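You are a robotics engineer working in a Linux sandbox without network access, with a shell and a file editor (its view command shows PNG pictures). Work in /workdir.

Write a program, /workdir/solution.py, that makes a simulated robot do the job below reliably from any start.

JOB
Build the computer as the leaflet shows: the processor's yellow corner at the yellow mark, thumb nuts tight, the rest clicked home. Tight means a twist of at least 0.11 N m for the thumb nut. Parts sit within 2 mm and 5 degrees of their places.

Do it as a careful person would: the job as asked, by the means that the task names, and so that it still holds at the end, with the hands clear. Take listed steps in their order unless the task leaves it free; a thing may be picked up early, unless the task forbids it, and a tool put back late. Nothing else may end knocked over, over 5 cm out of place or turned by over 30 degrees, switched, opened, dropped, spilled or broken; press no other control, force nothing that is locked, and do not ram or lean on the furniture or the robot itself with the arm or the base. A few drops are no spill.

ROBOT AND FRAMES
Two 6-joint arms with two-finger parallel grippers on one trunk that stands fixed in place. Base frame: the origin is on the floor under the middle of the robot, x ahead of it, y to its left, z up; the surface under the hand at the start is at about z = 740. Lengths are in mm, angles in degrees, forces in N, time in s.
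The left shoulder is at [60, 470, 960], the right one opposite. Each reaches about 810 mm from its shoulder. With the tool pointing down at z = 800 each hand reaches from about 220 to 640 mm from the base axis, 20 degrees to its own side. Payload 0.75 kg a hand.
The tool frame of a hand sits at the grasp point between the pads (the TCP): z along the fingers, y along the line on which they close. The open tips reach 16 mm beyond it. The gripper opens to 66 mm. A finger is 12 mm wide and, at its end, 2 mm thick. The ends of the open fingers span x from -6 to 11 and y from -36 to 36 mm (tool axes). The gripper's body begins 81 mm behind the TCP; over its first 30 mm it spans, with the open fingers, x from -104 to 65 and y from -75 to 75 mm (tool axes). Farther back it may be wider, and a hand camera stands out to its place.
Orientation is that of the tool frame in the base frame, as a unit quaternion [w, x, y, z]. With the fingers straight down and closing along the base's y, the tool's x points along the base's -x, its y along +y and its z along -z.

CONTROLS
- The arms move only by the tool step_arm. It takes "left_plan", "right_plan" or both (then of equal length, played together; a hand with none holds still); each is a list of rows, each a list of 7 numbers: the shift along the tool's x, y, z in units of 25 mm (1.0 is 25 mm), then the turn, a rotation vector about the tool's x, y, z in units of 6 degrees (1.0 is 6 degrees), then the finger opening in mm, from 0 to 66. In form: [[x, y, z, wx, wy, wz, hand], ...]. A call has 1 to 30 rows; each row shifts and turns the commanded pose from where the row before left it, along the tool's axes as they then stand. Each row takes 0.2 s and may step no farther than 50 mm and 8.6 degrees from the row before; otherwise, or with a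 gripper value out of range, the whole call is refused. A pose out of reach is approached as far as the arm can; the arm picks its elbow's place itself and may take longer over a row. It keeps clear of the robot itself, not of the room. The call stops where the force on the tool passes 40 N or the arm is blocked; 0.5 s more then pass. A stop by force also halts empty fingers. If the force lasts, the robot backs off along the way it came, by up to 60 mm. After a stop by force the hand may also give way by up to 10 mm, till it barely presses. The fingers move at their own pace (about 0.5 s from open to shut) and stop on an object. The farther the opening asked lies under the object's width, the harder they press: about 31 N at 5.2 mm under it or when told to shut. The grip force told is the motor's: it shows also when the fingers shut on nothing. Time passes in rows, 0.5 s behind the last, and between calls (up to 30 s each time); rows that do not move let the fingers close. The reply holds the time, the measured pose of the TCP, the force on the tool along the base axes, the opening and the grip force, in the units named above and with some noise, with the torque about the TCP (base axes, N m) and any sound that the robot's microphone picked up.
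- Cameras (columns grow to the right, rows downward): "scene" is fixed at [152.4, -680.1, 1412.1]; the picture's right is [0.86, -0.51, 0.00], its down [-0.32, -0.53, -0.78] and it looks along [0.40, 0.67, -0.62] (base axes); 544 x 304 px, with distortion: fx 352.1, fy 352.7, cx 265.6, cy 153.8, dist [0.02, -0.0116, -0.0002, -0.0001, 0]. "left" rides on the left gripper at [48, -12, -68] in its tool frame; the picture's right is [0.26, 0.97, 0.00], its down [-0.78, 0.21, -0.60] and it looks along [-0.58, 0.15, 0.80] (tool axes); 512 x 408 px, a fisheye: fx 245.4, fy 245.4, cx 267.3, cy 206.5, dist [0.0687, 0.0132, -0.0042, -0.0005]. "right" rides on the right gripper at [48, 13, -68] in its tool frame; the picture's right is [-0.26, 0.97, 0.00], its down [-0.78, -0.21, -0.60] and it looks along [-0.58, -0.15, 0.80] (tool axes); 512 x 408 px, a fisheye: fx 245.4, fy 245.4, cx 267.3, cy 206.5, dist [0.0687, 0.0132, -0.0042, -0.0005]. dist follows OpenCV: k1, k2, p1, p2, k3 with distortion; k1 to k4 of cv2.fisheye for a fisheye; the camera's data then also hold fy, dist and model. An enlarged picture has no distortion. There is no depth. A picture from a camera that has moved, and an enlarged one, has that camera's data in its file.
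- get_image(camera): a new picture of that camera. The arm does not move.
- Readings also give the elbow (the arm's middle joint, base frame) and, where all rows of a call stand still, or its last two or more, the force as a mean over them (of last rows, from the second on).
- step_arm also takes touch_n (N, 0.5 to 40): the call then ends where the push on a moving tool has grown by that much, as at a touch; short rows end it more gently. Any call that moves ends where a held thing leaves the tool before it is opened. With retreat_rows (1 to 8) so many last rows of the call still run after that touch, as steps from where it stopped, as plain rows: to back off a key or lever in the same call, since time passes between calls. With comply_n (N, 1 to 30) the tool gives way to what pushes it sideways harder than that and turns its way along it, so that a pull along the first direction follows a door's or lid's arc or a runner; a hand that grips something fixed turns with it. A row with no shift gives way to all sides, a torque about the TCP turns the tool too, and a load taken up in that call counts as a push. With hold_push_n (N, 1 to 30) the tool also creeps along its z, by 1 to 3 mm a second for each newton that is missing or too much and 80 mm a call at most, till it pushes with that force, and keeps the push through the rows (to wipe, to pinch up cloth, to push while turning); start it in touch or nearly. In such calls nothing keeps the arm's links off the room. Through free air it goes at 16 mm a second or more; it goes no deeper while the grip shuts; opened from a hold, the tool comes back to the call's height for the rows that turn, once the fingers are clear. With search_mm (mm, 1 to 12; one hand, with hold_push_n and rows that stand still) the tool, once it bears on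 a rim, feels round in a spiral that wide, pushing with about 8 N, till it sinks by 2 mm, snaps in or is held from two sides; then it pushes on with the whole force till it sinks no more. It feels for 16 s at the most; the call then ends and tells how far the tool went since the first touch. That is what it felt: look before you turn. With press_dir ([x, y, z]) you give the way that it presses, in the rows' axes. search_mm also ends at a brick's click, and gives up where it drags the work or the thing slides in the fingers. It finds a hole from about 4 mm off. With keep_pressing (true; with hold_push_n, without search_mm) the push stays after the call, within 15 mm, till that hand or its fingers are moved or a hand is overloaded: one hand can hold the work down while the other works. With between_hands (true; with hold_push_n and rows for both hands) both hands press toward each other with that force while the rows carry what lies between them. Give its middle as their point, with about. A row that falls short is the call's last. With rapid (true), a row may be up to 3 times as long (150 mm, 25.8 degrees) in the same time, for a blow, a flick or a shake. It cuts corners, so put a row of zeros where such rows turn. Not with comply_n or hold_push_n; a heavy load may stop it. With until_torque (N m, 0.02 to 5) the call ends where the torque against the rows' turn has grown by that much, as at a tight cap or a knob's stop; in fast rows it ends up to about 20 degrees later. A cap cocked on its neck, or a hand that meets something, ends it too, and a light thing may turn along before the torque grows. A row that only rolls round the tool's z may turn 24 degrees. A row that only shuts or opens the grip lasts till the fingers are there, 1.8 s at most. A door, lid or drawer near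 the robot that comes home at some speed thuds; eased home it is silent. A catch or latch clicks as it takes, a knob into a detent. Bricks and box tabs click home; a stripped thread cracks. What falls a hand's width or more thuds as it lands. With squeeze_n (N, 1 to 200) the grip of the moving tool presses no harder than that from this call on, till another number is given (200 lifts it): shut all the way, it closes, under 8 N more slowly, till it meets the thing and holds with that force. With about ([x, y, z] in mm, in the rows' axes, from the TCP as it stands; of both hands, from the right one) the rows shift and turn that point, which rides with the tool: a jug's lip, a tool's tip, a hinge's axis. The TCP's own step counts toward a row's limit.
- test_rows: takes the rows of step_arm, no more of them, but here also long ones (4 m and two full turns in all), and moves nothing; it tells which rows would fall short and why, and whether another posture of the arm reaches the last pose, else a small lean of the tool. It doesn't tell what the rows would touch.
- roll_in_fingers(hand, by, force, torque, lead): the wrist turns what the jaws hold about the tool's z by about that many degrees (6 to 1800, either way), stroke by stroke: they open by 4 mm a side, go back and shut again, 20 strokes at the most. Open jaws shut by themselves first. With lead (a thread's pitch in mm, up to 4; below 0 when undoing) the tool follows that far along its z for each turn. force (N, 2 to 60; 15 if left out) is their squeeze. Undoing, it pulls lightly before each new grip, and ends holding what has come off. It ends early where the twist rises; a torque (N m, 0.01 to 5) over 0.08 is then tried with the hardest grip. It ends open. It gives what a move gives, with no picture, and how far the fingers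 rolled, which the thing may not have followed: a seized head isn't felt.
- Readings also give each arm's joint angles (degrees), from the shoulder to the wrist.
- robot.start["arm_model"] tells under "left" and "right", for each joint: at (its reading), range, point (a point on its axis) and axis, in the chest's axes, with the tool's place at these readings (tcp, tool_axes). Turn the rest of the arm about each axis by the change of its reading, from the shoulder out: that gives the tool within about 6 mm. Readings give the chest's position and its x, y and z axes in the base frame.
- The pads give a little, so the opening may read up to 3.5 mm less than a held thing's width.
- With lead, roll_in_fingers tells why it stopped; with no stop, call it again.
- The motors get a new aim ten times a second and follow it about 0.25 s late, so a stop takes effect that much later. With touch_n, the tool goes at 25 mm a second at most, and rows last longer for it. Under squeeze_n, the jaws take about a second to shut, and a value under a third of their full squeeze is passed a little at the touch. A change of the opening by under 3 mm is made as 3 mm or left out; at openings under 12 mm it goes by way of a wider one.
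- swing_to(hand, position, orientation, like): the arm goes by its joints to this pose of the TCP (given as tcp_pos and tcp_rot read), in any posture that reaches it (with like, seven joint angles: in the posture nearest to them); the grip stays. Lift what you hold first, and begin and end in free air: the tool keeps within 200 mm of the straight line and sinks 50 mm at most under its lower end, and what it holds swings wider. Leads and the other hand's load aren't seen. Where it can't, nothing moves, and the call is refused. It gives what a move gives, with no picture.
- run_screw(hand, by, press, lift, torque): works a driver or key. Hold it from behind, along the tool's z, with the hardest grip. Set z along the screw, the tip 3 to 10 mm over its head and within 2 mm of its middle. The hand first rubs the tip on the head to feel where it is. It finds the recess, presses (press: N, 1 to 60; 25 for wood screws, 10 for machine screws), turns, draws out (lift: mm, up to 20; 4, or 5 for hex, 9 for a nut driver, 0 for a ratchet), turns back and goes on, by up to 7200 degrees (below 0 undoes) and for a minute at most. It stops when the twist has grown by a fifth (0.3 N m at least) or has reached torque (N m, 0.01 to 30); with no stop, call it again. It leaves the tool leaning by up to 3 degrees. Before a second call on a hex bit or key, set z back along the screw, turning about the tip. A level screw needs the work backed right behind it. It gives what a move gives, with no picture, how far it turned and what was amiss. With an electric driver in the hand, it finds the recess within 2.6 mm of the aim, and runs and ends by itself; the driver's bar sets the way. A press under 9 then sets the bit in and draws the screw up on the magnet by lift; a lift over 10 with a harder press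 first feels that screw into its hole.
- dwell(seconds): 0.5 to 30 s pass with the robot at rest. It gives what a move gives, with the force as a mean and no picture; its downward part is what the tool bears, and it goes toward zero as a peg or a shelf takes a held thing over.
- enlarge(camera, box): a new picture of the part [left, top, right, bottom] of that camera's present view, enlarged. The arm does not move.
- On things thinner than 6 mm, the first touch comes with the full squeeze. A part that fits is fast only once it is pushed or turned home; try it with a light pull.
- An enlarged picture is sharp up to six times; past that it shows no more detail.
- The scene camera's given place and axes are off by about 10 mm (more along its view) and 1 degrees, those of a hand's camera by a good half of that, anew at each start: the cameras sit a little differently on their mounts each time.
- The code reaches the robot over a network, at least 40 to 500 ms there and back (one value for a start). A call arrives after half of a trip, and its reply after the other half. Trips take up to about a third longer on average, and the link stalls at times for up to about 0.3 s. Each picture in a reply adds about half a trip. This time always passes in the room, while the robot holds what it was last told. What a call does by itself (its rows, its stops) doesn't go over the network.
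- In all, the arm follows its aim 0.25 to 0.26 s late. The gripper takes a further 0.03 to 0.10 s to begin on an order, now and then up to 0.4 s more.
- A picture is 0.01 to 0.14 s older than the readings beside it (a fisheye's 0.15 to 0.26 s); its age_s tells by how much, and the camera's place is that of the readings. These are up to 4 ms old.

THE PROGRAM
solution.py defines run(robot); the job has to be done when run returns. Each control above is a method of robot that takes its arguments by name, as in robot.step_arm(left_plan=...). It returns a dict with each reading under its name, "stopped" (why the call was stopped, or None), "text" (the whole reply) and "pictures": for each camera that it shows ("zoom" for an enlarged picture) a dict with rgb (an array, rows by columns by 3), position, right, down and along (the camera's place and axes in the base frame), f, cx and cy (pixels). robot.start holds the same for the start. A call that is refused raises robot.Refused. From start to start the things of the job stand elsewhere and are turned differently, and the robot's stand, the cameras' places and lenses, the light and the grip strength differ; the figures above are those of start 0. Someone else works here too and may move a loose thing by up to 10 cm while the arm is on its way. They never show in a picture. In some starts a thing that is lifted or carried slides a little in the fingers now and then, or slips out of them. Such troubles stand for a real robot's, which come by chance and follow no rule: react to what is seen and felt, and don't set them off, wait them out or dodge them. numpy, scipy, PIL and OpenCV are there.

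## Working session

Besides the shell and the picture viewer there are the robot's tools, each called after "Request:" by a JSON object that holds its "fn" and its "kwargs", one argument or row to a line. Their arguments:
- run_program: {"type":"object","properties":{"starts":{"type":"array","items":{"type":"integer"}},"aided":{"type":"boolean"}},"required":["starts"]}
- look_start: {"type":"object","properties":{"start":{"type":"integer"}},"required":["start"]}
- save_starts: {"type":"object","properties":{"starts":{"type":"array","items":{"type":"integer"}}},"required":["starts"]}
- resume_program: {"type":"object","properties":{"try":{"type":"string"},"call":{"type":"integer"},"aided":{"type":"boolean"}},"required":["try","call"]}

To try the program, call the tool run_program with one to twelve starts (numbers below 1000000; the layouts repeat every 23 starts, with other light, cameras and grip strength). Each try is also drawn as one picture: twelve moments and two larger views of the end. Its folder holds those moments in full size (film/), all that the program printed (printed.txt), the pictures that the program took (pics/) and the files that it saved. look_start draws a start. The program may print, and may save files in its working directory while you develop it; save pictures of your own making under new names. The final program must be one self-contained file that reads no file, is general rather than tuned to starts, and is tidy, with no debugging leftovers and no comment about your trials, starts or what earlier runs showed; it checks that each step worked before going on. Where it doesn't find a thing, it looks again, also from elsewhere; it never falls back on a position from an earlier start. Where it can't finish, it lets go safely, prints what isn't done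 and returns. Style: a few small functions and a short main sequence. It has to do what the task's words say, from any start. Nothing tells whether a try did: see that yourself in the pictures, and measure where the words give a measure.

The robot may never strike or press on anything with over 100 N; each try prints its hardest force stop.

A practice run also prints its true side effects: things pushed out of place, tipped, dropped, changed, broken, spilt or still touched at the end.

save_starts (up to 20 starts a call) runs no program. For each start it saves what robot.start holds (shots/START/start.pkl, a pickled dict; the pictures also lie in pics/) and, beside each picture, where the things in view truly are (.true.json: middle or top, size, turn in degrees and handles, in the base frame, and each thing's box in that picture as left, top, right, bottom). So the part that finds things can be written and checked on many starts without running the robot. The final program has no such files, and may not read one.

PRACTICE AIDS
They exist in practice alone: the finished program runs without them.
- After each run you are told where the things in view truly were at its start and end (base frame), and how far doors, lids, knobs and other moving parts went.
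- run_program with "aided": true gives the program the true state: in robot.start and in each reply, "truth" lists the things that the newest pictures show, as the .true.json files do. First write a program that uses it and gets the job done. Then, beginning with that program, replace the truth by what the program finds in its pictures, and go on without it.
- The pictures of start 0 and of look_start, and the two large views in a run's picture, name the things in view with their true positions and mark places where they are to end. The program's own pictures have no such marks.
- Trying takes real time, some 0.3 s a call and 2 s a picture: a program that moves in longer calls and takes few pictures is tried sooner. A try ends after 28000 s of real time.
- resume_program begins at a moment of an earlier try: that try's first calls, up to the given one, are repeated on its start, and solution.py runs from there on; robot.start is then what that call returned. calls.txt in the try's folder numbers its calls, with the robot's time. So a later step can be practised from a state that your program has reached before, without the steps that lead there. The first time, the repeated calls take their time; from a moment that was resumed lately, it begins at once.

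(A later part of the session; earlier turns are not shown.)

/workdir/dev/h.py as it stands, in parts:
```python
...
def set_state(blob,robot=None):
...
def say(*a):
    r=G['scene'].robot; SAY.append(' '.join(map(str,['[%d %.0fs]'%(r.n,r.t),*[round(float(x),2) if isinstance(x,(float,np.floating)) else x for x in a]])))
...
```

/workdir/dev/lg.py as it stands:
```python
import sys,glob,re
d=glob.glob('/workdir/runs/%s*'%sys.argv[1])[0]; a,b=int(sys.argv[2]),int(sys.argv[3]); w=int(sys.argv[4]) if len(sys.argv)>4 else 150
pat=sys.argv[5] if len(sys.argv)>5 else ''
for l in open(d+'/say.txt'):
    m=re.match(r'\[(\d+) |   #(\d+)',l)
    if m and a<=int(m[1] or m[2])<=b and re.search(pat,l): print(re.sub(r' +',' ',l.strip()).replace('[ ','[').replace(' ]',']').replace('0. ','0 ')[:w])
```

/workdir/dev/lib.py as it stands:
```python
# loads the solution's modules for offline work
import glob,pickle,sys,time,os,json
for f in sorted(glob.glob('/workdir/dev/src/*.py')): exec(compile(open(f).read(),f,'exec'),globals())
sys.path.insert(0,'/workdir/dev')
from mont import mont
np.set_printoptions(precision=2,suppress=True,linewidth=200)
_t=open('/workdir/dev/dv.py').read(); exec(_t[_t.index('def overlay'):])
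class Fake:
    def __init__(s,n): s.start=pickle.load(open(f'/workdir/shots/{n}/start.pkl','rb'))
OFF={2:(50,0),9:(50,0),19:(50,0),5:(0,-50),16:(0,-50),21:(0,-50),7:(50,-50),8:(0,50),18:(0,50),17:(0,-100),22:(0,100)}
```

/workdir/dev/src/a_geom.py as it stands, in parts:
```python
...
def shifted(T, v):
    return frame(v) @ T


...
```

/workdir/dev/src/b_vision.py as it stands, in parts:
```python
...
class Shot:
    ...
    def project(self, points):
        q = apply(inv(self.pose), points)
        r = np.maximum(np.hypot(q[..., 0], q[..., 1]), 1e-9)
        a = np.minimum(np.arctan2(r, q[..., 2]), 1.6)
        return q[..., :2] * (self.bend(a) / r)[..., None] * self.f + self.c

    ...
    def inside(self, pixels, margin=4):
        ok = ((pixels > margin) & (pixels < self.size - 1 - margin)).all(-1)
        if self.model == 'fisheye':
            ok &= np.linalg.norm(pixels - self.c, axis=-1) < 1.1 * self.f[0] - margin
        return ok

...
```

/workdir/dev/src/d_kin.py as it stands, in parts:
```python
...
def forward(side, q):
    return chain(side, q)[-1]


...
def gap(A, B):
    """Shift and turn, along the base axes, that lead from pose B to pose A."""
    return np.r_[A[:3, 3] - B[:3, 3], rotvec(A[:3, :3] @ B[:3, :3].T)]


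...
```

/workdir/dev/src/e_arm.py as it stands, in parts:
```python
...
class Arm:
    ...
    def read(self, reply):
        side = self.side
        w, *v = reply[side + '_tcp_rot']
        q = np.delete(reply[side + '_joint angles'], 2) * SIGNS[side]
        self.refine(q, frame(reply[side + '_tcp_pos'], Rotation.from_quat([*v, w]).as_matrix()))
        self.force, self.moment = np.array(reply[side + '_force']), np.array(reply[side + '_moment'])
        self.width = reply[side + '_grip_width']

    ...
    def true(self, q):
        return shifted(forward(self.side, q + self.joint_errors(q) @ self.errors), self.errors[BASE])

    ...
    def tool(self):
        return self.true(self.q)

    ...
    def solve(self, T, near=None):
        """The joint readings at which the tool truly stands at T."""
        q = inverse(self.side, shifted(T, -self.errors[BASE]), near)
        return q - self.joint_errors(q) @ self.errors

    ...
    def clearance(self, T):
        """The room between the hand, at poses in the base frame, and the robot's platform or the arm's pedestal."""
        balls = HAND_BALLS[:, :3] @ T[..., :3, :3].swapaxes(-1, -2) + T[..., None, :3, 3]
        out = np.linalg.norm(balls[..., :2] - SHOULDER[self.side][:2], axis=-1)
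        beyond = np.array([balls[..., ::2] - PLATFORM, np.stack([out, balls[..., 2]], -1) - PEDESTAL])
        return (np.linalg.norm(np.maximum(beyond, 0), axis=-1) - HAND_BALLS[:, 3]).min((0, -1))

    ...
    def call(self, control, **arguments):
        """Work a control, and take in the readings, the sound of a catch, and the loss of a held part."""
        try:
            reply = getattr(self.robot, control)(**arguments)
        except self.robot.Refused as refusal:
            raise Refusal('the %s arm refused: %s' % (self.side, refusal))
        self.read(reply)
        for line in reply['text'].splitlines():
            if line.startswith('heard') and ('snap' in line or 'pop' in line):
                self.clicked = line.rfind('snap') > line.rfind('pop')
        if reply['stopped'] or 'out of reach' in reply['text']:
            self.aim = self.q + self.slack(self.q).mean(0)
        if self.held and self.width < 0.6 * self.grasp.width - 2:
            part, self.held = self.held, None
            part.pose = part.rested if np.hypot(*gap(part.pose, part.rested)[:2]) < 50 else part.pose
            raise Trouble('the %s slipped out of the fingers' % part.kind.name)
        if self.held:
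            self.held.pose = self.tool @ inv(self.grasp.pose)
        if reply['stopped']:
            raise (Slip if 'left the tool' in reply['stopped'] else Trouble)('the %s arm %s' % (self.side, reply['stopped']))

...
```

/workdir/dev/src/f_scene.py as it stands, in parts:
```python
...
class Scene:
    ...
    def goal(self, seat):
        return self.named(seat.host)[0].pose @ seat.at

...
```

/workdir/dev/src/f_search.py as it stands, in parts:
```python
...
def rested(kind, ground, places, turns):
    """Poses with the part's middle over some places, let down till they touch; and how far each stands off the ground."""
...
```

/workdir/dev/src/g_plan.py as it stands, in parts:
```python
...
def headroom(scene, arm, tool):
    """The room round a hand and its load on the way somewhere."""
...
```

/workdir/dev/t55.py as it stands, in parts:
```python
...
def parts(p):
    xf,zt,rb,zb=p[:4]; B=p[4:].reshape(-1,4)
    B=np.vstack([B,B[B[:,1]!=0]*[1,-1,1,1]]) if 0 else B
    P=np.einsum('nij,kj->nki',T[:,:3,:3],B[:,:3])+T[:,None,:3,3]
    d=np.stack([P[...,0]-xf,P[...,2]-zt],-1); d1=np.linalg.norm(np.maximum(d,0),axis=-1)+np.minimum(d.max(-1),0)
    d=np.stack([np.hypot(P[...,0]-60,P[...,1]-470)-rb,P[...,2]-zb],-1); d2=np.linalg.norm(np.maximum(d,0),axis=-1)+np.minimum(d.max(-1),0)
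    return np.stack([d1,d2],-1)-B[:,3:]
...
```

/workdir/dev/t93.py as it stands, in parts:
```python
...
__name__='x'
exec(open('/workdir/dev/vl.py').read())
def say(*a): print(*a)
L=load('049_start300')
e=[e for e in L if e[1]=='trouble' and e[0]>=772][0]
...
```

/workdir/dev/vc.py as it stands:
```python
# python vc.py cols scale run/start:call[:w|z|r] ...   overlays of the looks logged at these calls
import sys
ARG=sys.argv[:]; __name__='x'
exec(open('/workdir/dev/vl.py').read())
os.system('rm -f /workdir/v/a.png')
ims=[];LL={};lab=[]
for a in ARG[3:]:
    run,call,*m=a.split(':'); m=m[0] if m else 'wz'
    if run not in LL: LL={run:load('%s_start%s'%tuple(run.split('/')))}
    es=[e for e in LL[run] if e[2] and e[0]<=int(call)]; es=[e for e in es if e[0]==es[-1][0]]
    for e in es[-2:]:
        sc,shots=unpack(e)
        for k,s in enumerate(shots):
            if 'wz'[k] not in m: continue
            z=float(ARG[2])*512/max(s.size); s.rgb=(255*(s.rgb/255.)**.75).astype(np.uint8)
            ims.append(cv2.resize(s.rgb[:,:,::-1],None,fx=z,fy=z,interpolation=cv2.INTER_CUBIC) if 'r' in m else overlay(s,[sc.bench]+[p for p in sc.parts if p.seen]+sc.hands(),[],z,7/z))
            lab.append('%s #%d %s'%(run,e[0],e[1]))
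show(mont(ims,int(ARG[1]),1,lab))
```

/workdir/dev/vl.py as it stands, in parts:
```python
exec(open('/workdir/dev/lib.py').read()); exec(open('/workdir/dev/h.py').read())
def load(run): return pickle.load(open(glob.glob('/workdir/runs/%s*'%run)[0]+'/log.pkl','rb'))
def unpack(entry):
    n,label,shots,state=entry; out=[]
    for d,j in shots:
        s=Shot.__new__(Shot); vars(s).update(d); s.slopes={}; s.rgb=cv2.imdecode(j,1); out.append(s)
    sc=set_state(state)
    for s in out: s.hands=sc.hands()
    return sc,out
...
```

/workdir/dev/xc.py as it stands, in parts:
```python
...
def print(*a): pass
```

```bash
cd /workdir/dev; for d in /workdir/runs/051_*; do echo $d; grep -E 'edge nut True|SAVE|TROUBLE|set down|gripped' $d/say.txt | cut -c1-170; done
```

```text
/workdir/runs/051_start225
[78 190s] edge nut True [-180.59   52.72    6.22] [-0.5  -0.86 -0.12]
[78 190s] SAVE 0.16 left [-134.03  165.06    5.3    90.48   43.87 -100.49] [-10.    0.   38.3   0.   90.    0. ]
[93 232s] gripped 16.3 [ 0.95 -0.77  0.68  0.02 -0.23 -0.34] [0.  0.1 0.2]
[116 262s] set down 0 0.34 [ 0.82 -1.46 -2.66 -0.5  -0.28 -0.11]
[130 282s] edge nut True [-169.77  158.8     8.41] [-0.65  0.74 -0.18]
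[142 314s] edge nut True [-176.78   -8.45    7.27] [-0.63 -0.77 -0.13]
[160 351s] gripped 23.8 [-0.45  0.49 -0.74 -0.02  0.18  0.3 ] [-0.2  1.2  5.1]
[170 370s] TROUBLE the plate is not where it was
[190 415s] TROUBLE the left arm stopped in row 15 (left hand): the arm was blocked; the commanded pose is now the measured one
[298 563s] gripped 23.8 [0.72 0.43 0.44 0.34 0.12 0.45] [0.1 0.7 1.2]
/workdir/runs/051_start317
[76 167s] edge nut True [-169.94  158.52    7.81] [-0.66  0.74 -0.17]
[90 201s] edge nut True [-180.72   52.45    6.25] [-0.5  -0.86 -0.13]
[90 201s] SAVE 0.17 left [-134.03  165.06    5.3    90.48   43.87 -100.49] [-10.    0.   38.3   0.   90.    0. ]
[109 234s] gripped 17.6 [ 1.06 -2.41  0.33 -0.11 -0.63  0.95] [-1.2  5.7 14.5]
[131 256s] set down 0 1.74 [ 1.33 -2.06 -1.26 -1.74 -1.49 -0.14]
[147 281s] edge nut True [-176.71   -8.34    6.66] [-0.62 -0.77 -0.13]
[166 316s] gripped 23.6 [ 0.19  0.25  0.23 -0.02 -0.12  0.53] [1.4 0.5 3.5]
/workdir/runs/051_start345
[78 192s] edge nut True [-179.67   -4.56    6.12] [-0.54 -0.83 -0.12]
[78 192s] SAVE 0.15 right [-169.28  -45.9     5.3   -16.58   82.82   18.41] [-10.     0.    32.7  127.28  -0.   127.28]
[91 234s] gripped 16.5 [-0.31 -0.11  0.52  0.15 -0.27  0.04] [-0.4 -0.2  0.2]
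[117 273s] set down 0 1.18 [ 0.83  0.83 -1.82  1.87 -1.65 -0.23]
[143 319s] gripped 23.5 [ 0.05  0.15  0.11  0.07 -0.04 -0.31] [2.3 0.  0.3]
[158 359s] TROUBLE the left arm stopped in row 16 (left hand): the arm was blocked; the commanded pose is now the measured one
/workdir/runs/051_start354
[80 165s] edge nut True [-175.43   42.92    6.24] [-0.97 -0.19 -0.14]
[92 192s] edge nut True [-171.    104.17    7.41] [-0.99  0.02 -0.15]
[102 212s] edge nut True [-167.02  150.66    7.56] [-0.95  0.27 -0.16]
[114 242s] edge nut True [-179.19  -86.96    6.02] [-0.34 -0.93 -0.12]
[114 242s] SAVE 1.48 right [-135.26 -240.93    5.3  -104.25    8.02  109.53] [  -9.66   -2.59   32.7  -119.27  -15.7  -119.27]
[135 282s] gripped 16.7 [ 2.66 -0.98  2.25 -0.08 -0.08 -0.62] [ 0.2 -0.5  1.8]
[157 306s] set down 0 1.05 [ 0.98  0.86 -1.95  0.4  -0.44  0.55]
[182 342s] gripped 23.7 [ 0.03 -0.03  1.66  0.03 -0.06 -0.16] [ 2.2 -1.   0.4]
/workdir/runs/051_start363
[76 165s] edge nut True [-170.05  158.42    7.82] [-0.66  0.73 -0.17]
[90 201s] edge nut True [-180.69   52.35    6.67] [-0.5  -0.86 -0.14]
[90 201s] SAVE 0.17 left [-134.03  165.06    5.3    90.48   43.87 -100.49] [-10.    0.   38.3   0.   90.    0. ]
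[103 229s] gripped 16.6 [-0.12  0.2   0.62  0.27  0.18  0.37] [-0.8  0.1  0. ]
[123 250s] set down 0 0.4 [ 0.48 -1.65 -2.6  -0.5   0.11 -0.69]
[139 276s] edge nut True [-176.78   -8.27    6.75] [-0.62 -0.78 -0.12]
[160 314s] gripped 23.5 [ 0.8   0.22  1.04 -0.18 -0.19  0.33] [ 1.4 -0.2 -0.4]
/workdir/runs/051_start367
[80 202s] edge nut True [-178.24 -101.09    6.52] [-0.6  -0.79 -0.13]
[80 202s] SAVE 0.15 right [-148.57 -255.39    5.3   -82.65   51.4    91.8 ] [-10.     0.    32.7  127.28  -0.   127.28]
[91 234s] gripped 16.6 [-0.06  0.16 -0.28 -0.01  0.04 -0.11] [-0.6  0.7  1.9]
[117 274s] set down 0 1.81 [ 1.63  1.99 -1.19  1.08 -1.29 -0.63]
[133 302s] edge nut True [-177.77  -41.45    6.14] [-0.99 -0.01 -0.15]
[133 302s] SAVE 0.21 right [-134.6  -144.62    5.3  -107.24   23.17  119.11] [-10.     0.    32.7  127.28  -0.   127.28]
[150 346s] gripped 16.3 [ 0.47  0.78  0.09 -0.14 -0.04 -0.07] [-0.6 -0.9  1.2]
[177 382s] set down 0 1.91 [ 1.24  2.51 -1.09  0.85 -0.72  0.81]
[201 422s] gripped 23.7 [ 0.37 -0.44  0.89 -0.16  0.16 -0.2 ] [ 0.4 -0.5 -0.7]
```

```bash
cd /workdir/dev; python lg.py 051_start225 150 300 230 | grep -v -E "locate|spot" | head -70; echo; python lg.py 051_start345 133 175 230 | grep -v -E "locate|spot"| head -40
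```

```text
[154 340s] pick look 0.83 [0.35 -0.11 -0.06 -0.15 0.04 -0.08]
[158 346s] pick look 0.83 [0.04 0.12 0.26 0.08 -0.03 -0.06]
[159 350s] at grasp [-0.63 0.69 -0.41 0.01 0.28 0.27]
[160 351s] gripped 23.8 [-0.45 0.49 -0.74 -0.02 0.18 0.3] [-0.2 1.2 5.1]
[170 370s] try 0 0.69 3435 [0.14 -0.03 -1.34 0.88 14.84 0.05]
[170 370s] try 0 0.69 3414 [0.2 -0.05 -1.41 0.86 14.82 0.03]
[170 370s] try -25 0.15 955 [-0.17 0.03 5.53 0.47 9.34 0.25]
[170 370s] try 25 0.69 3425 [0.15 -0.04 -1.36 1.04 -10.17 -0.08]
[170 370s] try -50 0.2 635 [0.8 -0.15 5.23 0.4 -14.62 -0.66]
[170 370s] try 50 0.13 244 [-1.21 -0.77 0.23 -1.44 10.44 0.3]
[170 370s] try -75 0.16 554 [-0.69 -0.15 0.36 0.33 5.69 -0.75]
[170 370s] try 75 0.11 75 [1.46 -0.13 2.9 -0.9 4.84 0.32]
[170 370s] slide 0.21 0.69 [-2.59 0.11 2.59 0.88 14.84 0.05]
[170 370s] TROUBLE the plate is not where it was
[176 386s] try 0 0.78 1561 [0.53 0.21 0.17 0.98 -0.53 0.27]
[176 386s] try 0 0.79 1566 [0.54 0.21 0.17 0.97 -0.53 0.27]
[176 386s] slide 0.79 0.79 [0 0 0 0 0 0.]
[180 395s] build 0.63 [0.15 -0.87 0.68 -0.02 0.03 -0.32] [0.05 0.48 -0 0 0 -0.21]
[182 397s] build 0.65 [-0.05 -0.14 0.56 -0.05 0.06 0.05] [0.18 0.47 -0 0 0 -0.19]
[182 397s] INSTALL motherboard left 0.65 [17.55 88.18 24.7 0.45 155.43 -1.28] 24.58 22.50177877687755
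[186 408s] build 0.67 [-0.31 -0.27 -0.19 -0.01 0 0.32] [0.04 0.02 -0 0 0 0.06]
#190 step_arm: stopped in row 15 (left hand): the arm was blocked; the commanded pose is now the measured one
[190 415s] TROUBLE the left arm stopped in row 15 (left hand): the arm was blocked; the commanded pose is now the measured one
[195 419s] try 0 0.33 714 [0.23 2.38 -9.57 1.67 -6.22 0.78]
[195 419s] try 0 0.3 760 [-0.18 1.35 -6.52 1.02 -13.61 -0.84]
[195 419s] try -25 0.3 796 [0.45 2.7 -10.96 0.89 11.99 1.39]
[195 419s] try 25 0.15 340 [1.45 0.21 -8.22 0.32 -14.53 -0.18]
[195 419s] try -50 0.24 713 [-0.22 2.61 -13.47 0.44 15.37 -0.18]
[195 419s] try 50 0.78 32 [4.89 -0.58 8.04 0.08 -2.17 -0.31]
[195 419s] try -75 0.13 299 [2.16 -1.17 2.2 0.49 -4.2 -0.33]
[195 419s] try 75 0.5 139 [6.18 -1.12 -1.42 1.56 -3.57 -0.93]
[195 419s] slide 0.21 0.78 [6.92 -1.45 27.22 -0.09 47.77 2.2]
[200 433s] build 0.69 [-0.33 0.32 0.08 0.01 -0.06 0.04] [-0.27 0.31 -0 0 0 0.09]
[202 436s] build 0.71 [0.17 0.01 -0.04 -0.01 -0.04 -0.11] [-0.13 0.4 -0 0 0 -0.01]
[202 436s] hand-over plan 20
[274 523s] study 0.79 [51.68 289.18 25.86] [-0 0 1.] -0.47
[279 532s] study 0.72 [51.36 289.5 26.42] [0 -0 1.] -0.3
[279 532s] INSTALL motherboard left 0.55 [13.24 88.1 22.52 175.73 -0 38.96] 25.0 22.771828784628212
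[283 540s] build 0.74 [-0.08 -0.55 -0.11 0.01 -0 0.03] [-0.18 -0.09 0 0 0 0.01]
[286 543s] gape 11.0
[291 551s] pick look 0.85 [-0.16 0.38 0.79 -0.23 -0.11 -0.09]
[295 557s] pick look 0.85 [0.16 0.69 0.08 0.09 0.12 -0.05]
[297 562s] at grasp [0.22 0.9 0.11 0.12 0.31 0.43]
[298 563s] gripped 23.8 [0.72 0.43 0.44 0.34 0.12 0.45] [0.1 0.7 1.2]

[134 303s] pick look 0.85 [0.25 0.83 -0.21 -0.07 -0.02 -0.02]
[138 309s] pick look 0.81 [0.2 -0.36 -0.2 0.12 -0.22 -0.02]
[142 317s] at grasp [0.05 0.05 -0.2 -0.07 0 -0.18]
[143 319s] gripped 23.5 [0.05 0.15 0.11 0.07 -0.04 -0.31] [2.3 0 0.3]
[154 351s] build 0.8 [-0.91 0.12 -0.13 -0.01 -0.02 0.22] [-0.42 0.46 0 0 0 0.16]
#158 step_arm: stopped in row 16 (left hand): the arm was blocked; the commanded pose is now the measured one
[158 359s] TROUBLE the left arm stopped in row 16 (left hand): the arm was blocked; the commanded pose is now the measured one
[163 363s] try 0 0.42 1056 [1.14 2.38 -7.66 0.64 -8.47 0.85]
[163 363s] try 0 0.41 1060 [1.1 2.32 -7.37 0.95 -8.65 0.86]
[163 363s] try -25 0.35 1007 [0.67 1.77 -6.74 2.12 10.97 2.13]
[163 363s] try 25 0.2 498 [4.2 0.77 -7.73 1.31 -16.25 -0.75]
[163 363s] try -50 0.25 765 [-0.61 0.02 -8.53 2.2 20.71 2.36]
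[163 363s] try 50 0.08 10 [0.86 -0.29 2.76 0.3 10.62 0.47]
[163 363s] try -75 0.18 467 [-2.74 -1.31 -4.12 -0.15 -0.48 0.5]
[163 363s] try 75 0.49 141 [5.82 -1.93 3.8 0.64 3.29 0.54]
[163 363s] slide 0.3 0.42 [5.47 2.32 -11.6 0.64 -8.47 0.85]
[168 378s] build 0.77 [0.01 0.09 0.04 -0.09 -0.1 -0.08] [-0.44 0.64 0 0 0 0.08]
[170 381s] build 0.77 [0 -0.14 -0.04 -0.09 -0.05 -0.01] [-0.45 0.55 0 0 0 0.06]
[170 381s] INSTALL motherboard left 0.38 [20.31 86.6 32.39 1.86 168.64 -1.99] 11.42 5.939815086047361
[174 388s] build 0.84 [0.11 -0.19 -0.38 -0.03 0.01 -0.1] [-0.34 0.42 0 0 0 -0.01]
```

```bash
cd /workdir/dev; python lg.py 051_start345 143 200 200 | grep -v -E "spot| try"| head -60; sed -n 143,160p /workdir/runs/051_start345/calls.txt | cut -c1-260; python vc.py 3 0.9 051/345:154:w 051/345:163:w 051/345:163:z 051/225:170:w 051/225:186:w 051/225:195:w
```

```text
[143 319s] gripped 23.5 [0.05 0.15 0.11 0.07 -0.04 -0.31] [2.3 0 0.3]
[154 351s] locate right 13 True 1.3 0.85 464 1.75
[154 351s] build 0.8 [-0.91 0.12 -0.13 -0.01 -0.02 0.22] [-0.42 0.46 0 0 0 0.16]
[157 353s] locate right 1 True 1.3 0.8 167 0.48
[157 353s] locate right 1 True 1.3 0.75 218 0.71
#158 step_arm: stopped in row 16 (left hand): the arm was blocked; the commanded pose is now the measured one
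[158 359s] TROUBLE the left arm stopped in row 16 (left hand): the arm was blocked; the commanded pose is now the measured one
[163 363s] locate left 14 True 1.3 0.98 82 1.38
[163 363s] locate left 14 True 1.3 0.98 81 0.4
[163 363s] slide 0.3 0.42 [5.47 2.32 -11.6 0.64 -8.47 0.85]
[168 378s] locate right 13 True 1.3 0.75 476 0.65
[168 378s] build 0.77 [0.01 0.09 0.04 -0.09 -0.1 -0.08] [-0.44 0.64 0 0 0 0.08]
[170 381s] locate right 13 True 1.3 0.76 483 0.22
[170 381s] build 0.77 [0 -0.14 -0.04 -0.09 -0.05 -0.01] [-0.45 0.55 0 0 0 0.06]
[170 381s] INSTALL motherboard left 0.38 [20.31 86.6 32.39 1.86 168.64 -1.99] 11.42 5.939815086047361
[174 388s] locate right 13 True 1.3 0.75 513 1.74
[174 388s] build 0.84 [0.11 -0.19 -0.38 -0.03 0.01 -0.1] [-0.34 0.42 0 0 0 -0.01]
[177 390s] locate right 1 True 1.3 0.84 249 0.35
[177 390s] locate right 1 True 1.3 0.7 468 2.57
[183 402s] locate left 14 False 1.3 0.81 13 0.07
[183 402s] locate left 14 False 3 0.89 14 0.08
[183 402s] locate left 14 True 1.3 0.78 113 1.05
[186 405s] locate right 1 True 1.3 0.78 215 0.31
[186 405s] locate right 1 True 1.3 0.58 318 1.03
[186 405s] slide 0.37 0.37 [0 0 0 0 0 0.]
[186 405s] sight True [False, np.True_] [2.03 2.39 32.67 1.95 -0.23 0.19] [-0.47 -1.48 6.44 -2.89 8.88 -1.52]
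[191 423s] settled [-0.11 1.48 -0.45 0.05 0.08 0.27]
[194 424s] locate left 14 False 1.3 0.95 23 2.23
[194 424s] locate left 14 False 3 0.96 28 0.26
[194 424s] locate left 14 True 1.3 0.81 232 0.89
[197 427s] locate right 1 True 1.3 0.78 199 0.21
[197 427s] locate right 1 True 1.3 0.63 360 0.48
[197 427s] slide 0.4 0.61 [1.82 1.35 -6.36 6.14 -1.76 1.27]
[197 427s] sight True [False, np.True_] [-0.33 -0.25 14.07 3.46 -1.77 0.25] [0.36 1.17 1.94 -6.33 10.68 -1.76]
143 318.8 s step_arm
144 321.3 s step_arm
145 322.6 s swing_to
146 327.1 s step_arm
147 331.9 s step_arm
148 333.1 s swing_to
149 339.7 s step_arm
150 341.1 s swing_to
151 348.0 s step_arm
152 349.2 s step_arm
153 350.6 s dwell
154 351.1 s get_image
155 353.2 s dwell
156 353.6 s enlarge
157 354.3 s get_image
158 358.9 s step_arm
159 360.1 s swing_to
160 361.3 s swing_to
```

View /workdir/v/a.png

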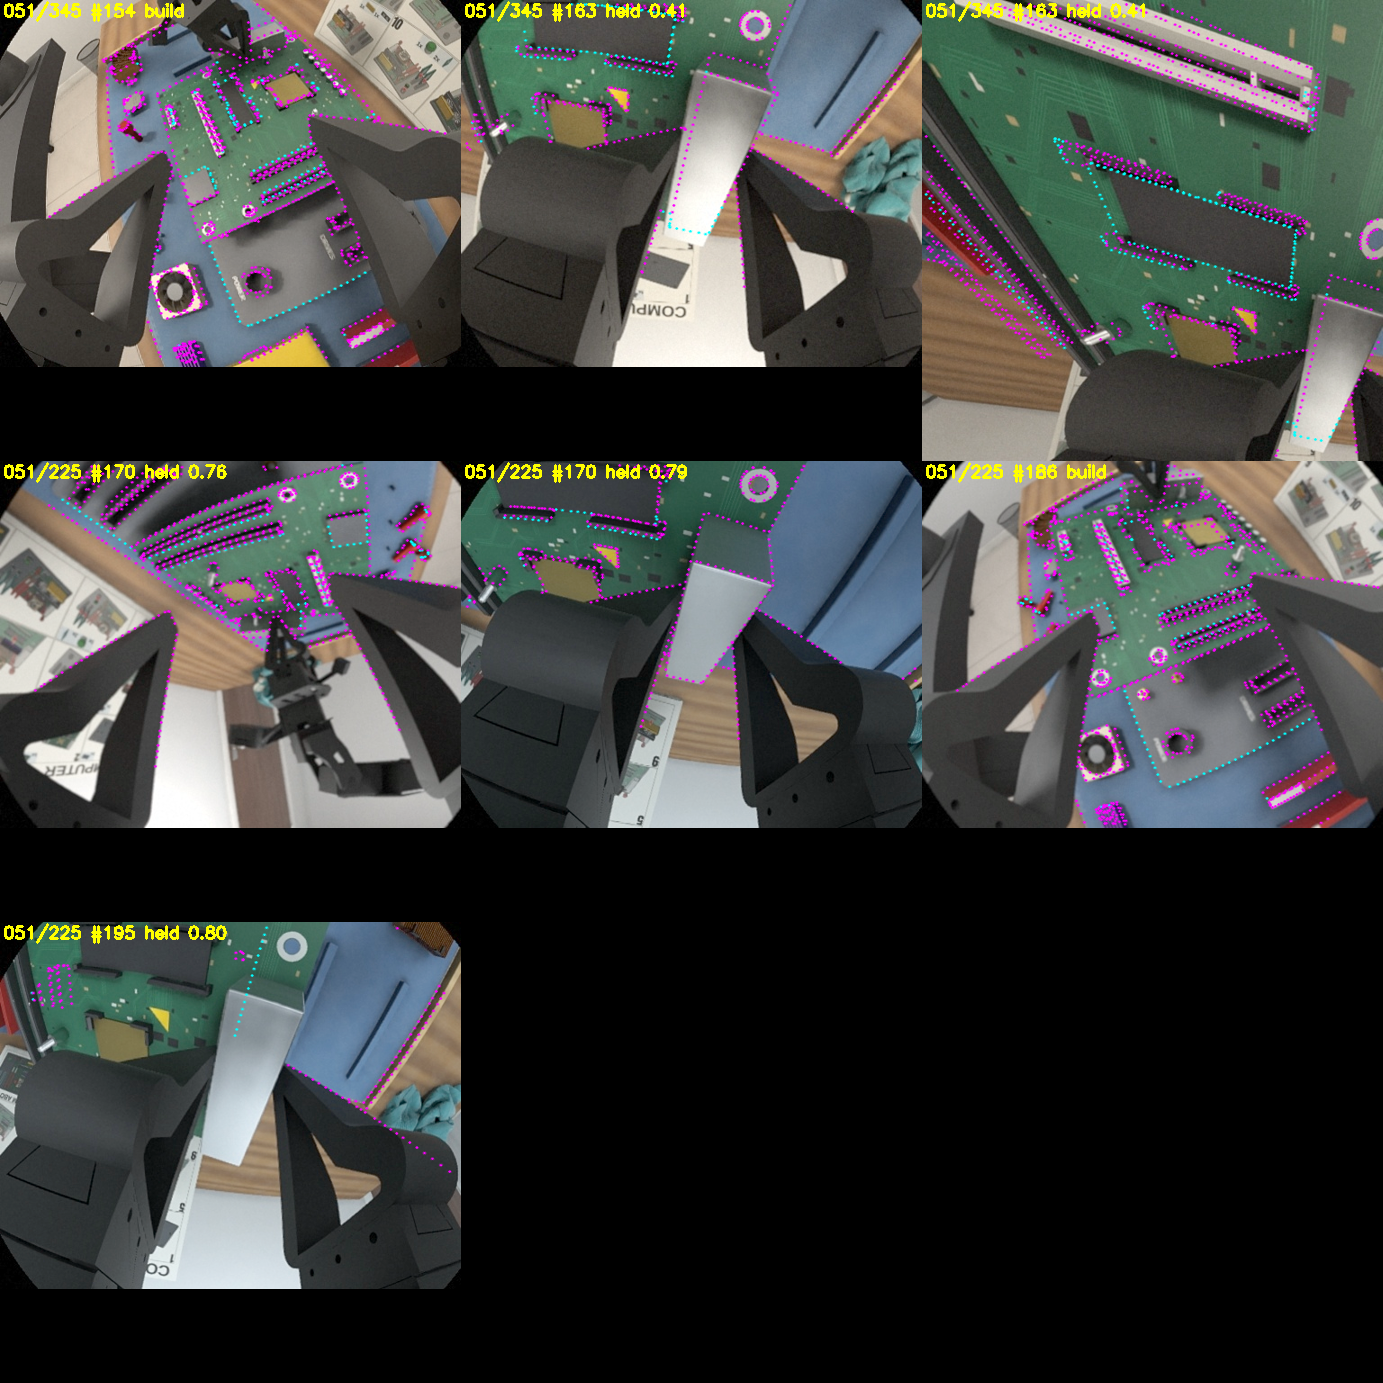

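```bash
cd /workdir/dev; sed -n '/^class Fit/,$p' src/b_vision.py; cat > t94.py <<'EOF'
import sys
__name__='x'
exec(open('/workdir/dev/vl.py').read())
def heights(scene,arm,start,goal):
    wanted = 24 + (0.2 * arm.held.shape.radius if arm.held else 0)
    out=[]
    for height in np.arange(min(start[2, 3], goal[2, 3]), 330, 15):
        high = [shifted(T, Z * max(0, height - T[2, 3])) for T in (start, goal)]
        ends = arm.solve(high[0], arm.q), arm.solve(high[1])
        count = int(max(np.abs(ends[1] - ends[0]).max() / 7, np.linalg.norm(gap(*high)[:3]) / 30)) + 2
        across = list(np.linspace(*ends, count))
        h=min(headroom(scene, arm, arm.true(q)) for q in across); c=min(arm.clearance(forward(arm.side, q)) for q in across)
        out.append((int(height),int(h)))
        if h>wanted and c>10: break
    return wanted,out
for run in ('051_start345','051_start317','051_start354','049_start300'):
    L=load(run)
    es=[e for e in L if e[1].startswith('held')]
    seen=set()
    for e in es:
        sc,_=unpack(e)
        for arm in sc.arms:
            if arm.held and sc.parts.index(arm.held) not in seen:
                seen.add(sc.parts.index(arm.held))
                start=shifted(arm.held.rested@arm.grasp.pose,25*Z)
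                w,o=heights(sc,arm,start,arm.tool)
                print(run,e[0],arm.held.kind.name,int(w),o[-1],o[::3] if len(o)>8 else '')
EOF
python t94.py
```

```text
class Fit:
    """The rigid move that lays some bodies onto their edges in the shots.

    `spread` gives the expected error (mm and degrees) along and about the axes of `base`:
    six numbers, or the square root of a covariance matrix. A move that large costs `price` in score.
    """

    def __init__(self, shots, bodies, others, base, spread, search=True, price=0.002):
        self.shots, self.bodies, self.others = shots, bodies, others
        self.base, self.spread = base, np.diag(spread) if np.ndim(spread) == 1 else spread
        self.change, self.score, self.count = np.zeros(6), 0.0, 0
        self.doubt = self.spread @ self.spread.T
        if search:
            self.search(price)
        for reach, blur in ((5, 1.3), (3, 0.9)):
            self.refine(reach, blur)

    @property
    def move(self):
        return self.base @ twist(self.change) @ inv(self.base)

    @property
    def good(self):
        return self.score > 0.4 and self.count > 12

    def edges(self, gap):
        bodies = [Body(b.shape, self.move @ b.pose) for b in self.bodies]
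        found = [Edges(shot, bodies, self.others, gap) for shot in self.shots]
        return [e for e in found if len(e.points) > 3]

    def search(self, price, trials=500):
        """Annealed random search through the expected error, from blurred to sharp."""
        rng = np.random.default_rng(0)
        sets = []
        for e in self.edges(5):
            some = rng.permutation(len(e.points))[:400 // len(self.shots)]
            sets.append((e, some, e.motion(self.base)[some] @ self.spread))
        if not sets:
            return
        motion = np.concatenate([m for _, _, m in sets])
        metric = np.einsum('nij,nik->jk', motion, motion) / len(motion)
        wide = np.sqrt(np.trace(metric))
        pool, blurs = np.zeros((1, 6)), [b for b in (9, 6, 6, 4, 4, 2.5, 2.5, 1.3) if b < max(0.5 * wide, 3)]
        for k, blur in enumerate(blurs):
            scatter = np.linalg.cholesky(np.linalg.inv(np.eye(6) + (k > 0) * metric / blur ** 2))
            count = trials * (1 if k else 4)
            pool = np.vstack([pool, pool[rng.integers(len(pool), size=count)] + rng.normal(size=(count, 6)) @ scatter.T])
            score = sum(e.weight[some] @ e.response(e.pixels[some, None] + np.einsum('nij,tj->nti', m, pool), blur, some)
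                        for e, some, m in sets) / sum(e.weight[some].sum() for e, some, _ in sets)
            pool = pool[np.argsort(price * (pool ** 2).sum(1) - score)[:24 if k < 3 else 8]]
        self.change = self.spread @ pool[0]

    def refine(self, reach, blur):
        """Robust least squares on the distances to the nearest matching edges."""
        found = self.edges(4)
        if not found:
            self.score, self.count = 0.0, 0
            return
        base = self.base @ twist(self.change)
        J = np.vstack([np.einsum('ni,nij->nj', e.across, e.motion(base)) for e in found])
        offset, strength = (np.concatenate(part) for part in zip(*(e.measure(reach, blur) for e in found)))
        weight = np.concatenate([e.weight for e in found])
        prior, d = np.linalg.inv(self.spread @ self.spread.T), np.zeros(6)
        for scale in np.geomspace(0.6 * reach, 0.25 * reach, 6):
            w = weight * strength / (1 + ((offset - J @ d) / scale) ** 2) ** 2
            information = J.T @ (J * w[:, None]) + prior
            d = np.linalg.solve(information, J.T @ (w * offset) - prior @ self.change)
        self.change = untwist(twist(self.change) @ twist(d))
        good = (np.abs(offset - J @ d) < 1.3) & (strength > 0)
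        self.score, self.count = (weight * good).sum() / weight.sum(), int(good.sum())
        self.doubt = np.linalg.inv(information)


def hue(rgb):
    """Colour without its brightness."""
    t = tone(rgb)
    return t - t.mean(-1, keepdims=True)
051_start345 98 thumb nut 28 (52, 30) 
051_start345 163 motherboard 52 (316, 30) [(61, 16), (106, 20), (151, 24), (196, 28), (241, 30), (286, 30)]
051_start317 116 thumb nut 28 (81, 30) 
051_start317 176 motherboard 52 (315, 30) [(60, 13), (105, 20), (150, 19), (195, 23), (240, 28), (285, 30)]
051_start354 142 thumb nut 28 (68, 30) 
051_start354 192 motherboard 52 (315, 30) [(60, 12), (105, 23), (150, 22), (195, 19), (240, 26), (285, 30)]
049_start300 105 motherboard 52 (316, 30) [(61, 14), (106, 22), (151, 20), (196, 17), (241, 24), (286, 30)]
049_start300 214 thumb nut 28 (114, 30) 
049_start300 327 thumb nut 28 (130, 30) 
049_start300 462 processor 29 (94, 30) 
049_start300 531 cooler 37 (326, 30) [(56, -2), (101, 24), (146, 30), (191, 30), (236, 30), (281, 30), (326, 30)]
049_start300 608 thumb nut 28 (142, 30) 
049_start300 988 heat sink 31 (316, 30) [(46, 12), (91, 30), (136, 30), (181, 30), (226, 30), (271, 30), (316, 30)]
049_start300 1143 fan 31 (319, 30) [(49, -6), (94, -1), (139, 26), (184, 30), (229, 30), (274, 30), (319, 30)]
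049_start300 1249 memory stick 37 (316, 30) [(61, 1), (106, 14), (151, 30), (196, 30), (241, 30), (286, 30)]
049_start300 1314 memory stick 37 (325, 30) [(70, 7), (115, 19), (160, 30), (205, 30), (250, 30), (295, 30)]
049_start300 1371 sound card 36 (319, 30) [(79, -7), (124, 8), (169, 30), (214, 30), (259, 30), (304, 30)]
049_start300 1437 graphics card 42 (329, 30) [(89, -3), (134, 13), (179, 30), (224, 30), (269, 30), (314, 30)]
049_start300 1500 power button 28 (102, 30) 
049_start300 1577 drive 36 (329, 30) [(119, 6), (164, 7), (209, 30), (254, 30), (299, 30)]
049_start300 1662 drive 36 (328, 30) [(118, -4), (163, -4), (208, 22), (253, 30), (298, 30)]
```

```bash
cd /workdir/dev; grep -n -A14 "def distance" src/a_geom.py; cat > t95.py <<'EOF'
import sys,re
__name__='x'
exec(open('/workdir/dev/vl.py').read())
for d in sorted(glob.glob('/workdir/runs/04[0-9]_*')):
    if not os.path.exists(d+'/say.txt'): continue
    lines=open(d+'/say.txt').read().split('\n')
    ev=[(int(re.match(r'\[(\d+)',l).group(1)),l) for l in lines if 'TROUBLE' in l and ('slipped' in l or 'left the tool' in l)]
    if not ev: continue
    try: L=pickle.load(open(d+'/log.pkl','rb'))
    except Exception: continue
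    for n,l in ev:
        g=[x for x in lines if 'gripped' in x and int(re.match(r'\[(\d+)',x).group(1))<=n][-1]
        gn=int(re.match(r'\[(\d+)',g).group(1))
        e=[e for e in L if e[0]==n and e[1]=='trouble']
        p=[e for e in L if e[0]<=gn and e[1]=='pick']
        if not e or not p: continue
        try:
            a=set_state(e[0][3]); b=set_state(p[-1][3])
        except Exception as x: continue
        k=int(np.argmin([arm.tool[2,3] for arm in b.arms]))
        heard=[x for x in lines if x.strip().startswith('#%d '%n)]
        print(d[-12:],n-gn,l[l.index('TROUBLE')+8:][:34],(a.arms[k].tool-b.arms[k].tool)[:3,3].round()+[0,0,20], re.findall(r'in row \d+|heard: [a-z ,]+',' '.join(heard)))
EOF
python t95.py
```

```text
180:    def distance(self, points, within=30):
181-        """Roughly how far each point lies outside the shape."""
182-        found = np.full(len(points), float(within))
183-        close = np.flatnonzero(((points > self.low.min(0) - within) & (points < self.high.max(0) + within)).all(1))
184-        outside = np.maximum(np.maximum(self.low - points[close, None], points[close, None] - self.high), 0)
185-        boxed = np.linalg.norm(outside, axis=2)
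186-        point, solid = np.nonzero(boxed < within)
187-        planes = self.planes[solid]
188-        faced = (np.einsum('nfk,nk->nf', planes[..., :3], points[close[point]]) + planes[..., 3]).max(1, initial=-99)
189-        np.minimum.at(found, close[point], np.where(faced > 0, np.maximum(faced, boxed[point, solid]), faced))
190-        return found
191-
192-
193-class Body:
194-    """A shape at a pose in the world."""
--
199:    def distance(self, points):
200-        return self.shape.distance(apply(inv(self.pose), points))
201-
202-
203-def cast(bodies, origin, rays):
204-    """Depth, body index, normal and shaded colour of what each ray meets first."""
205-    n = len(rays)
206-    depth, index, normal, colour = np.full(n, np.inf), np.full(n, -1), np.zeros((n, 3)), np.full((n, 3), np.nan)
207-    for k, body in enumerate(bodies):
208-        back = inv(body.pose)
209-        ray, t, solid, face = body.shape.cast(apply(back, origin), rays @ back[:3, :3].T)
210-        first = t < depth[ray]
211-        ray, solid, face = ray[first], solid[first], face[first]
212-        depth[ray], index[ray], normal[ray] = t[first], k, face @ body.pose[:3, :3].T
213-        colour[ray] = body.shape.colours[solid, (face[:, 2] > 0.7).astype(int)]
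/041_start47 78 the right arm stopped: stopped in  [70. -2. 20.] ['in row 17']
/041_start47 89 the right arm stopped: stopped in  [10. -5.  8.] ['in row 14']
/041_start47 119 the right arm stopped: stopped in  [ 0. -8.  8.] ['in row 18']
/041_start47 80 the right arm stopped: stopped in  [ 8. -7.  6.] ['in row 13']
/041_start47 119 the right arm stopped: stopped in  [ 7. -9.  5.] ['in row 14']
/041_start47 149 the right arm stopped: stopped in  [-4. -6.  6.] ['in row 20']
/041_start48 7 the motherboard slipped out of the [ 19. -69. 230.] ['heard: thud ', 'in row 4']
/041_start50 88 the right arm stopped: stopped in  [66. -2. 20.] ['in row 19']
/041_start50 80 the right arm stopped: stopped in  [  1. -16.   6.] ['in row 16']
/041_start50 119 the right arm stopped: stopped in  [ -6. -11.   6.] ['in row 21']
/041_start50 156 the right arm stopped: stopped in  [-5. -8.  6.] ['in row 23']
/041_start50 84 the right arm stopped: stopped in  [-2. -4.  6.] ['in row 21']
/041_start50 117 the right arm stopped: stopped in  [-4. 20.  4.] ['in row 16']
/041_start51 83 the right arm stopped: stopped in  [77. -9. 23.] ['in row 29']
/041_start51 128 the right arm stopped: stopped in  [ 80. -13.  23.] ['in row 26']
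/041_start51 152 the right arm stopped: stopped in  [92.  7. 26.] ['in row 19']
/041_start51 79 the right arm stopped: stopped in  [ -7. -11.   5.] ['in row 20']
/041_start51 108 the right arm stopped: stopped in  [-9. -9.  5.] ['in row 21']
/041_start51 146 the right arm stopped: stopped in  [-5. -7.  0.] ['in row 21']
/041_start76 6 the motherboard slipped out of the [  21. -164.  295.] ['heard: thud ', 'in row 8']
/041_start76 14 the right arm stopped: stopped in  [-132. -178.  157.] ['in row 2']
/041_start76 398 the right arm stopped: stopped in  [ 7.  5. 16.] ['in row 17']
042_start163 1 the motherboard slipped out of the [ 3.  2. 29.] ['in row 8']
042_start168 1 the cooler slipped out of the fing [ 0. -1. 28.] ['in row 8']
042_start181 7 the fan slipped out of the fingers [ 33.  23. 113.] ['heard: thud ', 'in row 9']
042_start181 5 the sound card slipped out of the  [-1.  0. 84.] ['in row 5']
045_start223 2 the drive slipped out of the finge [  0.   0. 131.] ['in row 8']
045_start228 1 the heat sink slipped out of the f [ 2. -1. 26.] ['in row 8']
/048_start48 1 the motherboard slipped out of the [ 0.  2. 26.] ['in row 8']
049_start300 2 the heat sink slipped out of the f [  0.  -2. 244.] ['heard: thud ', 'in row 16']
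049_start302 1 the heat sink slipped out of the f [ 0.  1. 27.] ['in row 8']
049_start309 1 the motherboard slipped out of the [ 1. -1. 29.] ['in row 7']
049_start316 4 the motherboard slipped out of the [  -4. -249.   48.] ['in row 28']
049_start319 2 the sound card slipped out of the  [  0.   1. 246.] ['heard: thud ', 'in row 16']
049_start321 4 the processor slipped out of the f [ 207. -160.   73.] ['in row 14']
049_start321 2 the thumb nut slipped out of the f [  1.  -2. 141.] ['in row 9']
```

View /workdir/start0/pics/000_scene.png

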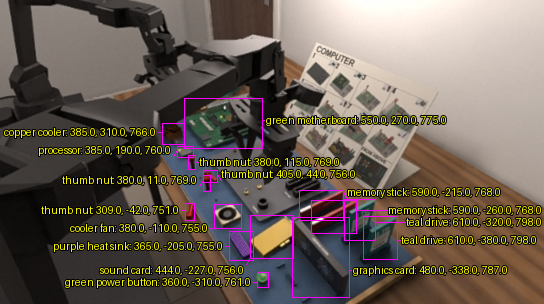

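```bash
cd /workdir/dev; cat > t96.py <<'EOF'
import sys
__name__='x'
exec(open('/workdir/dev/vl.py').read())
ims=[]
for run in ('051_start345','051_start354','051_start367'):
    L=load(run)
    es=[e for e in L if e[1]=='survey']
    for e in (es[2],es[3],es[7]):
        sc,shots=unpack(e); s=shots[0]
        im=s.rgb[:,:,::-1].copy()
        for (x,z),c in (((195,-8),(0,0,255)),((195,100),(0,0,255)),((215,-8),(0,255,0)),((265,130),(0,255,0)),((315,270),(0,255,0))):
            P=np.array([(x,y,z) for y in np.arange(-300,301,10.)])
            px=s.project(P)
            for p,ok in zip(px,s.inside(px)):
                if ok: cv2.circle(im,(int(p[0]),int(p[1])),1,c,-1)
        ims.append(im)
cv2.imwrite('/workdir/v/a.png',np.vstack([np.hstack(ims[i:i+3]) for i in (0,3,6)]))
EOF
python t96.py
```

```text
(no output)
```

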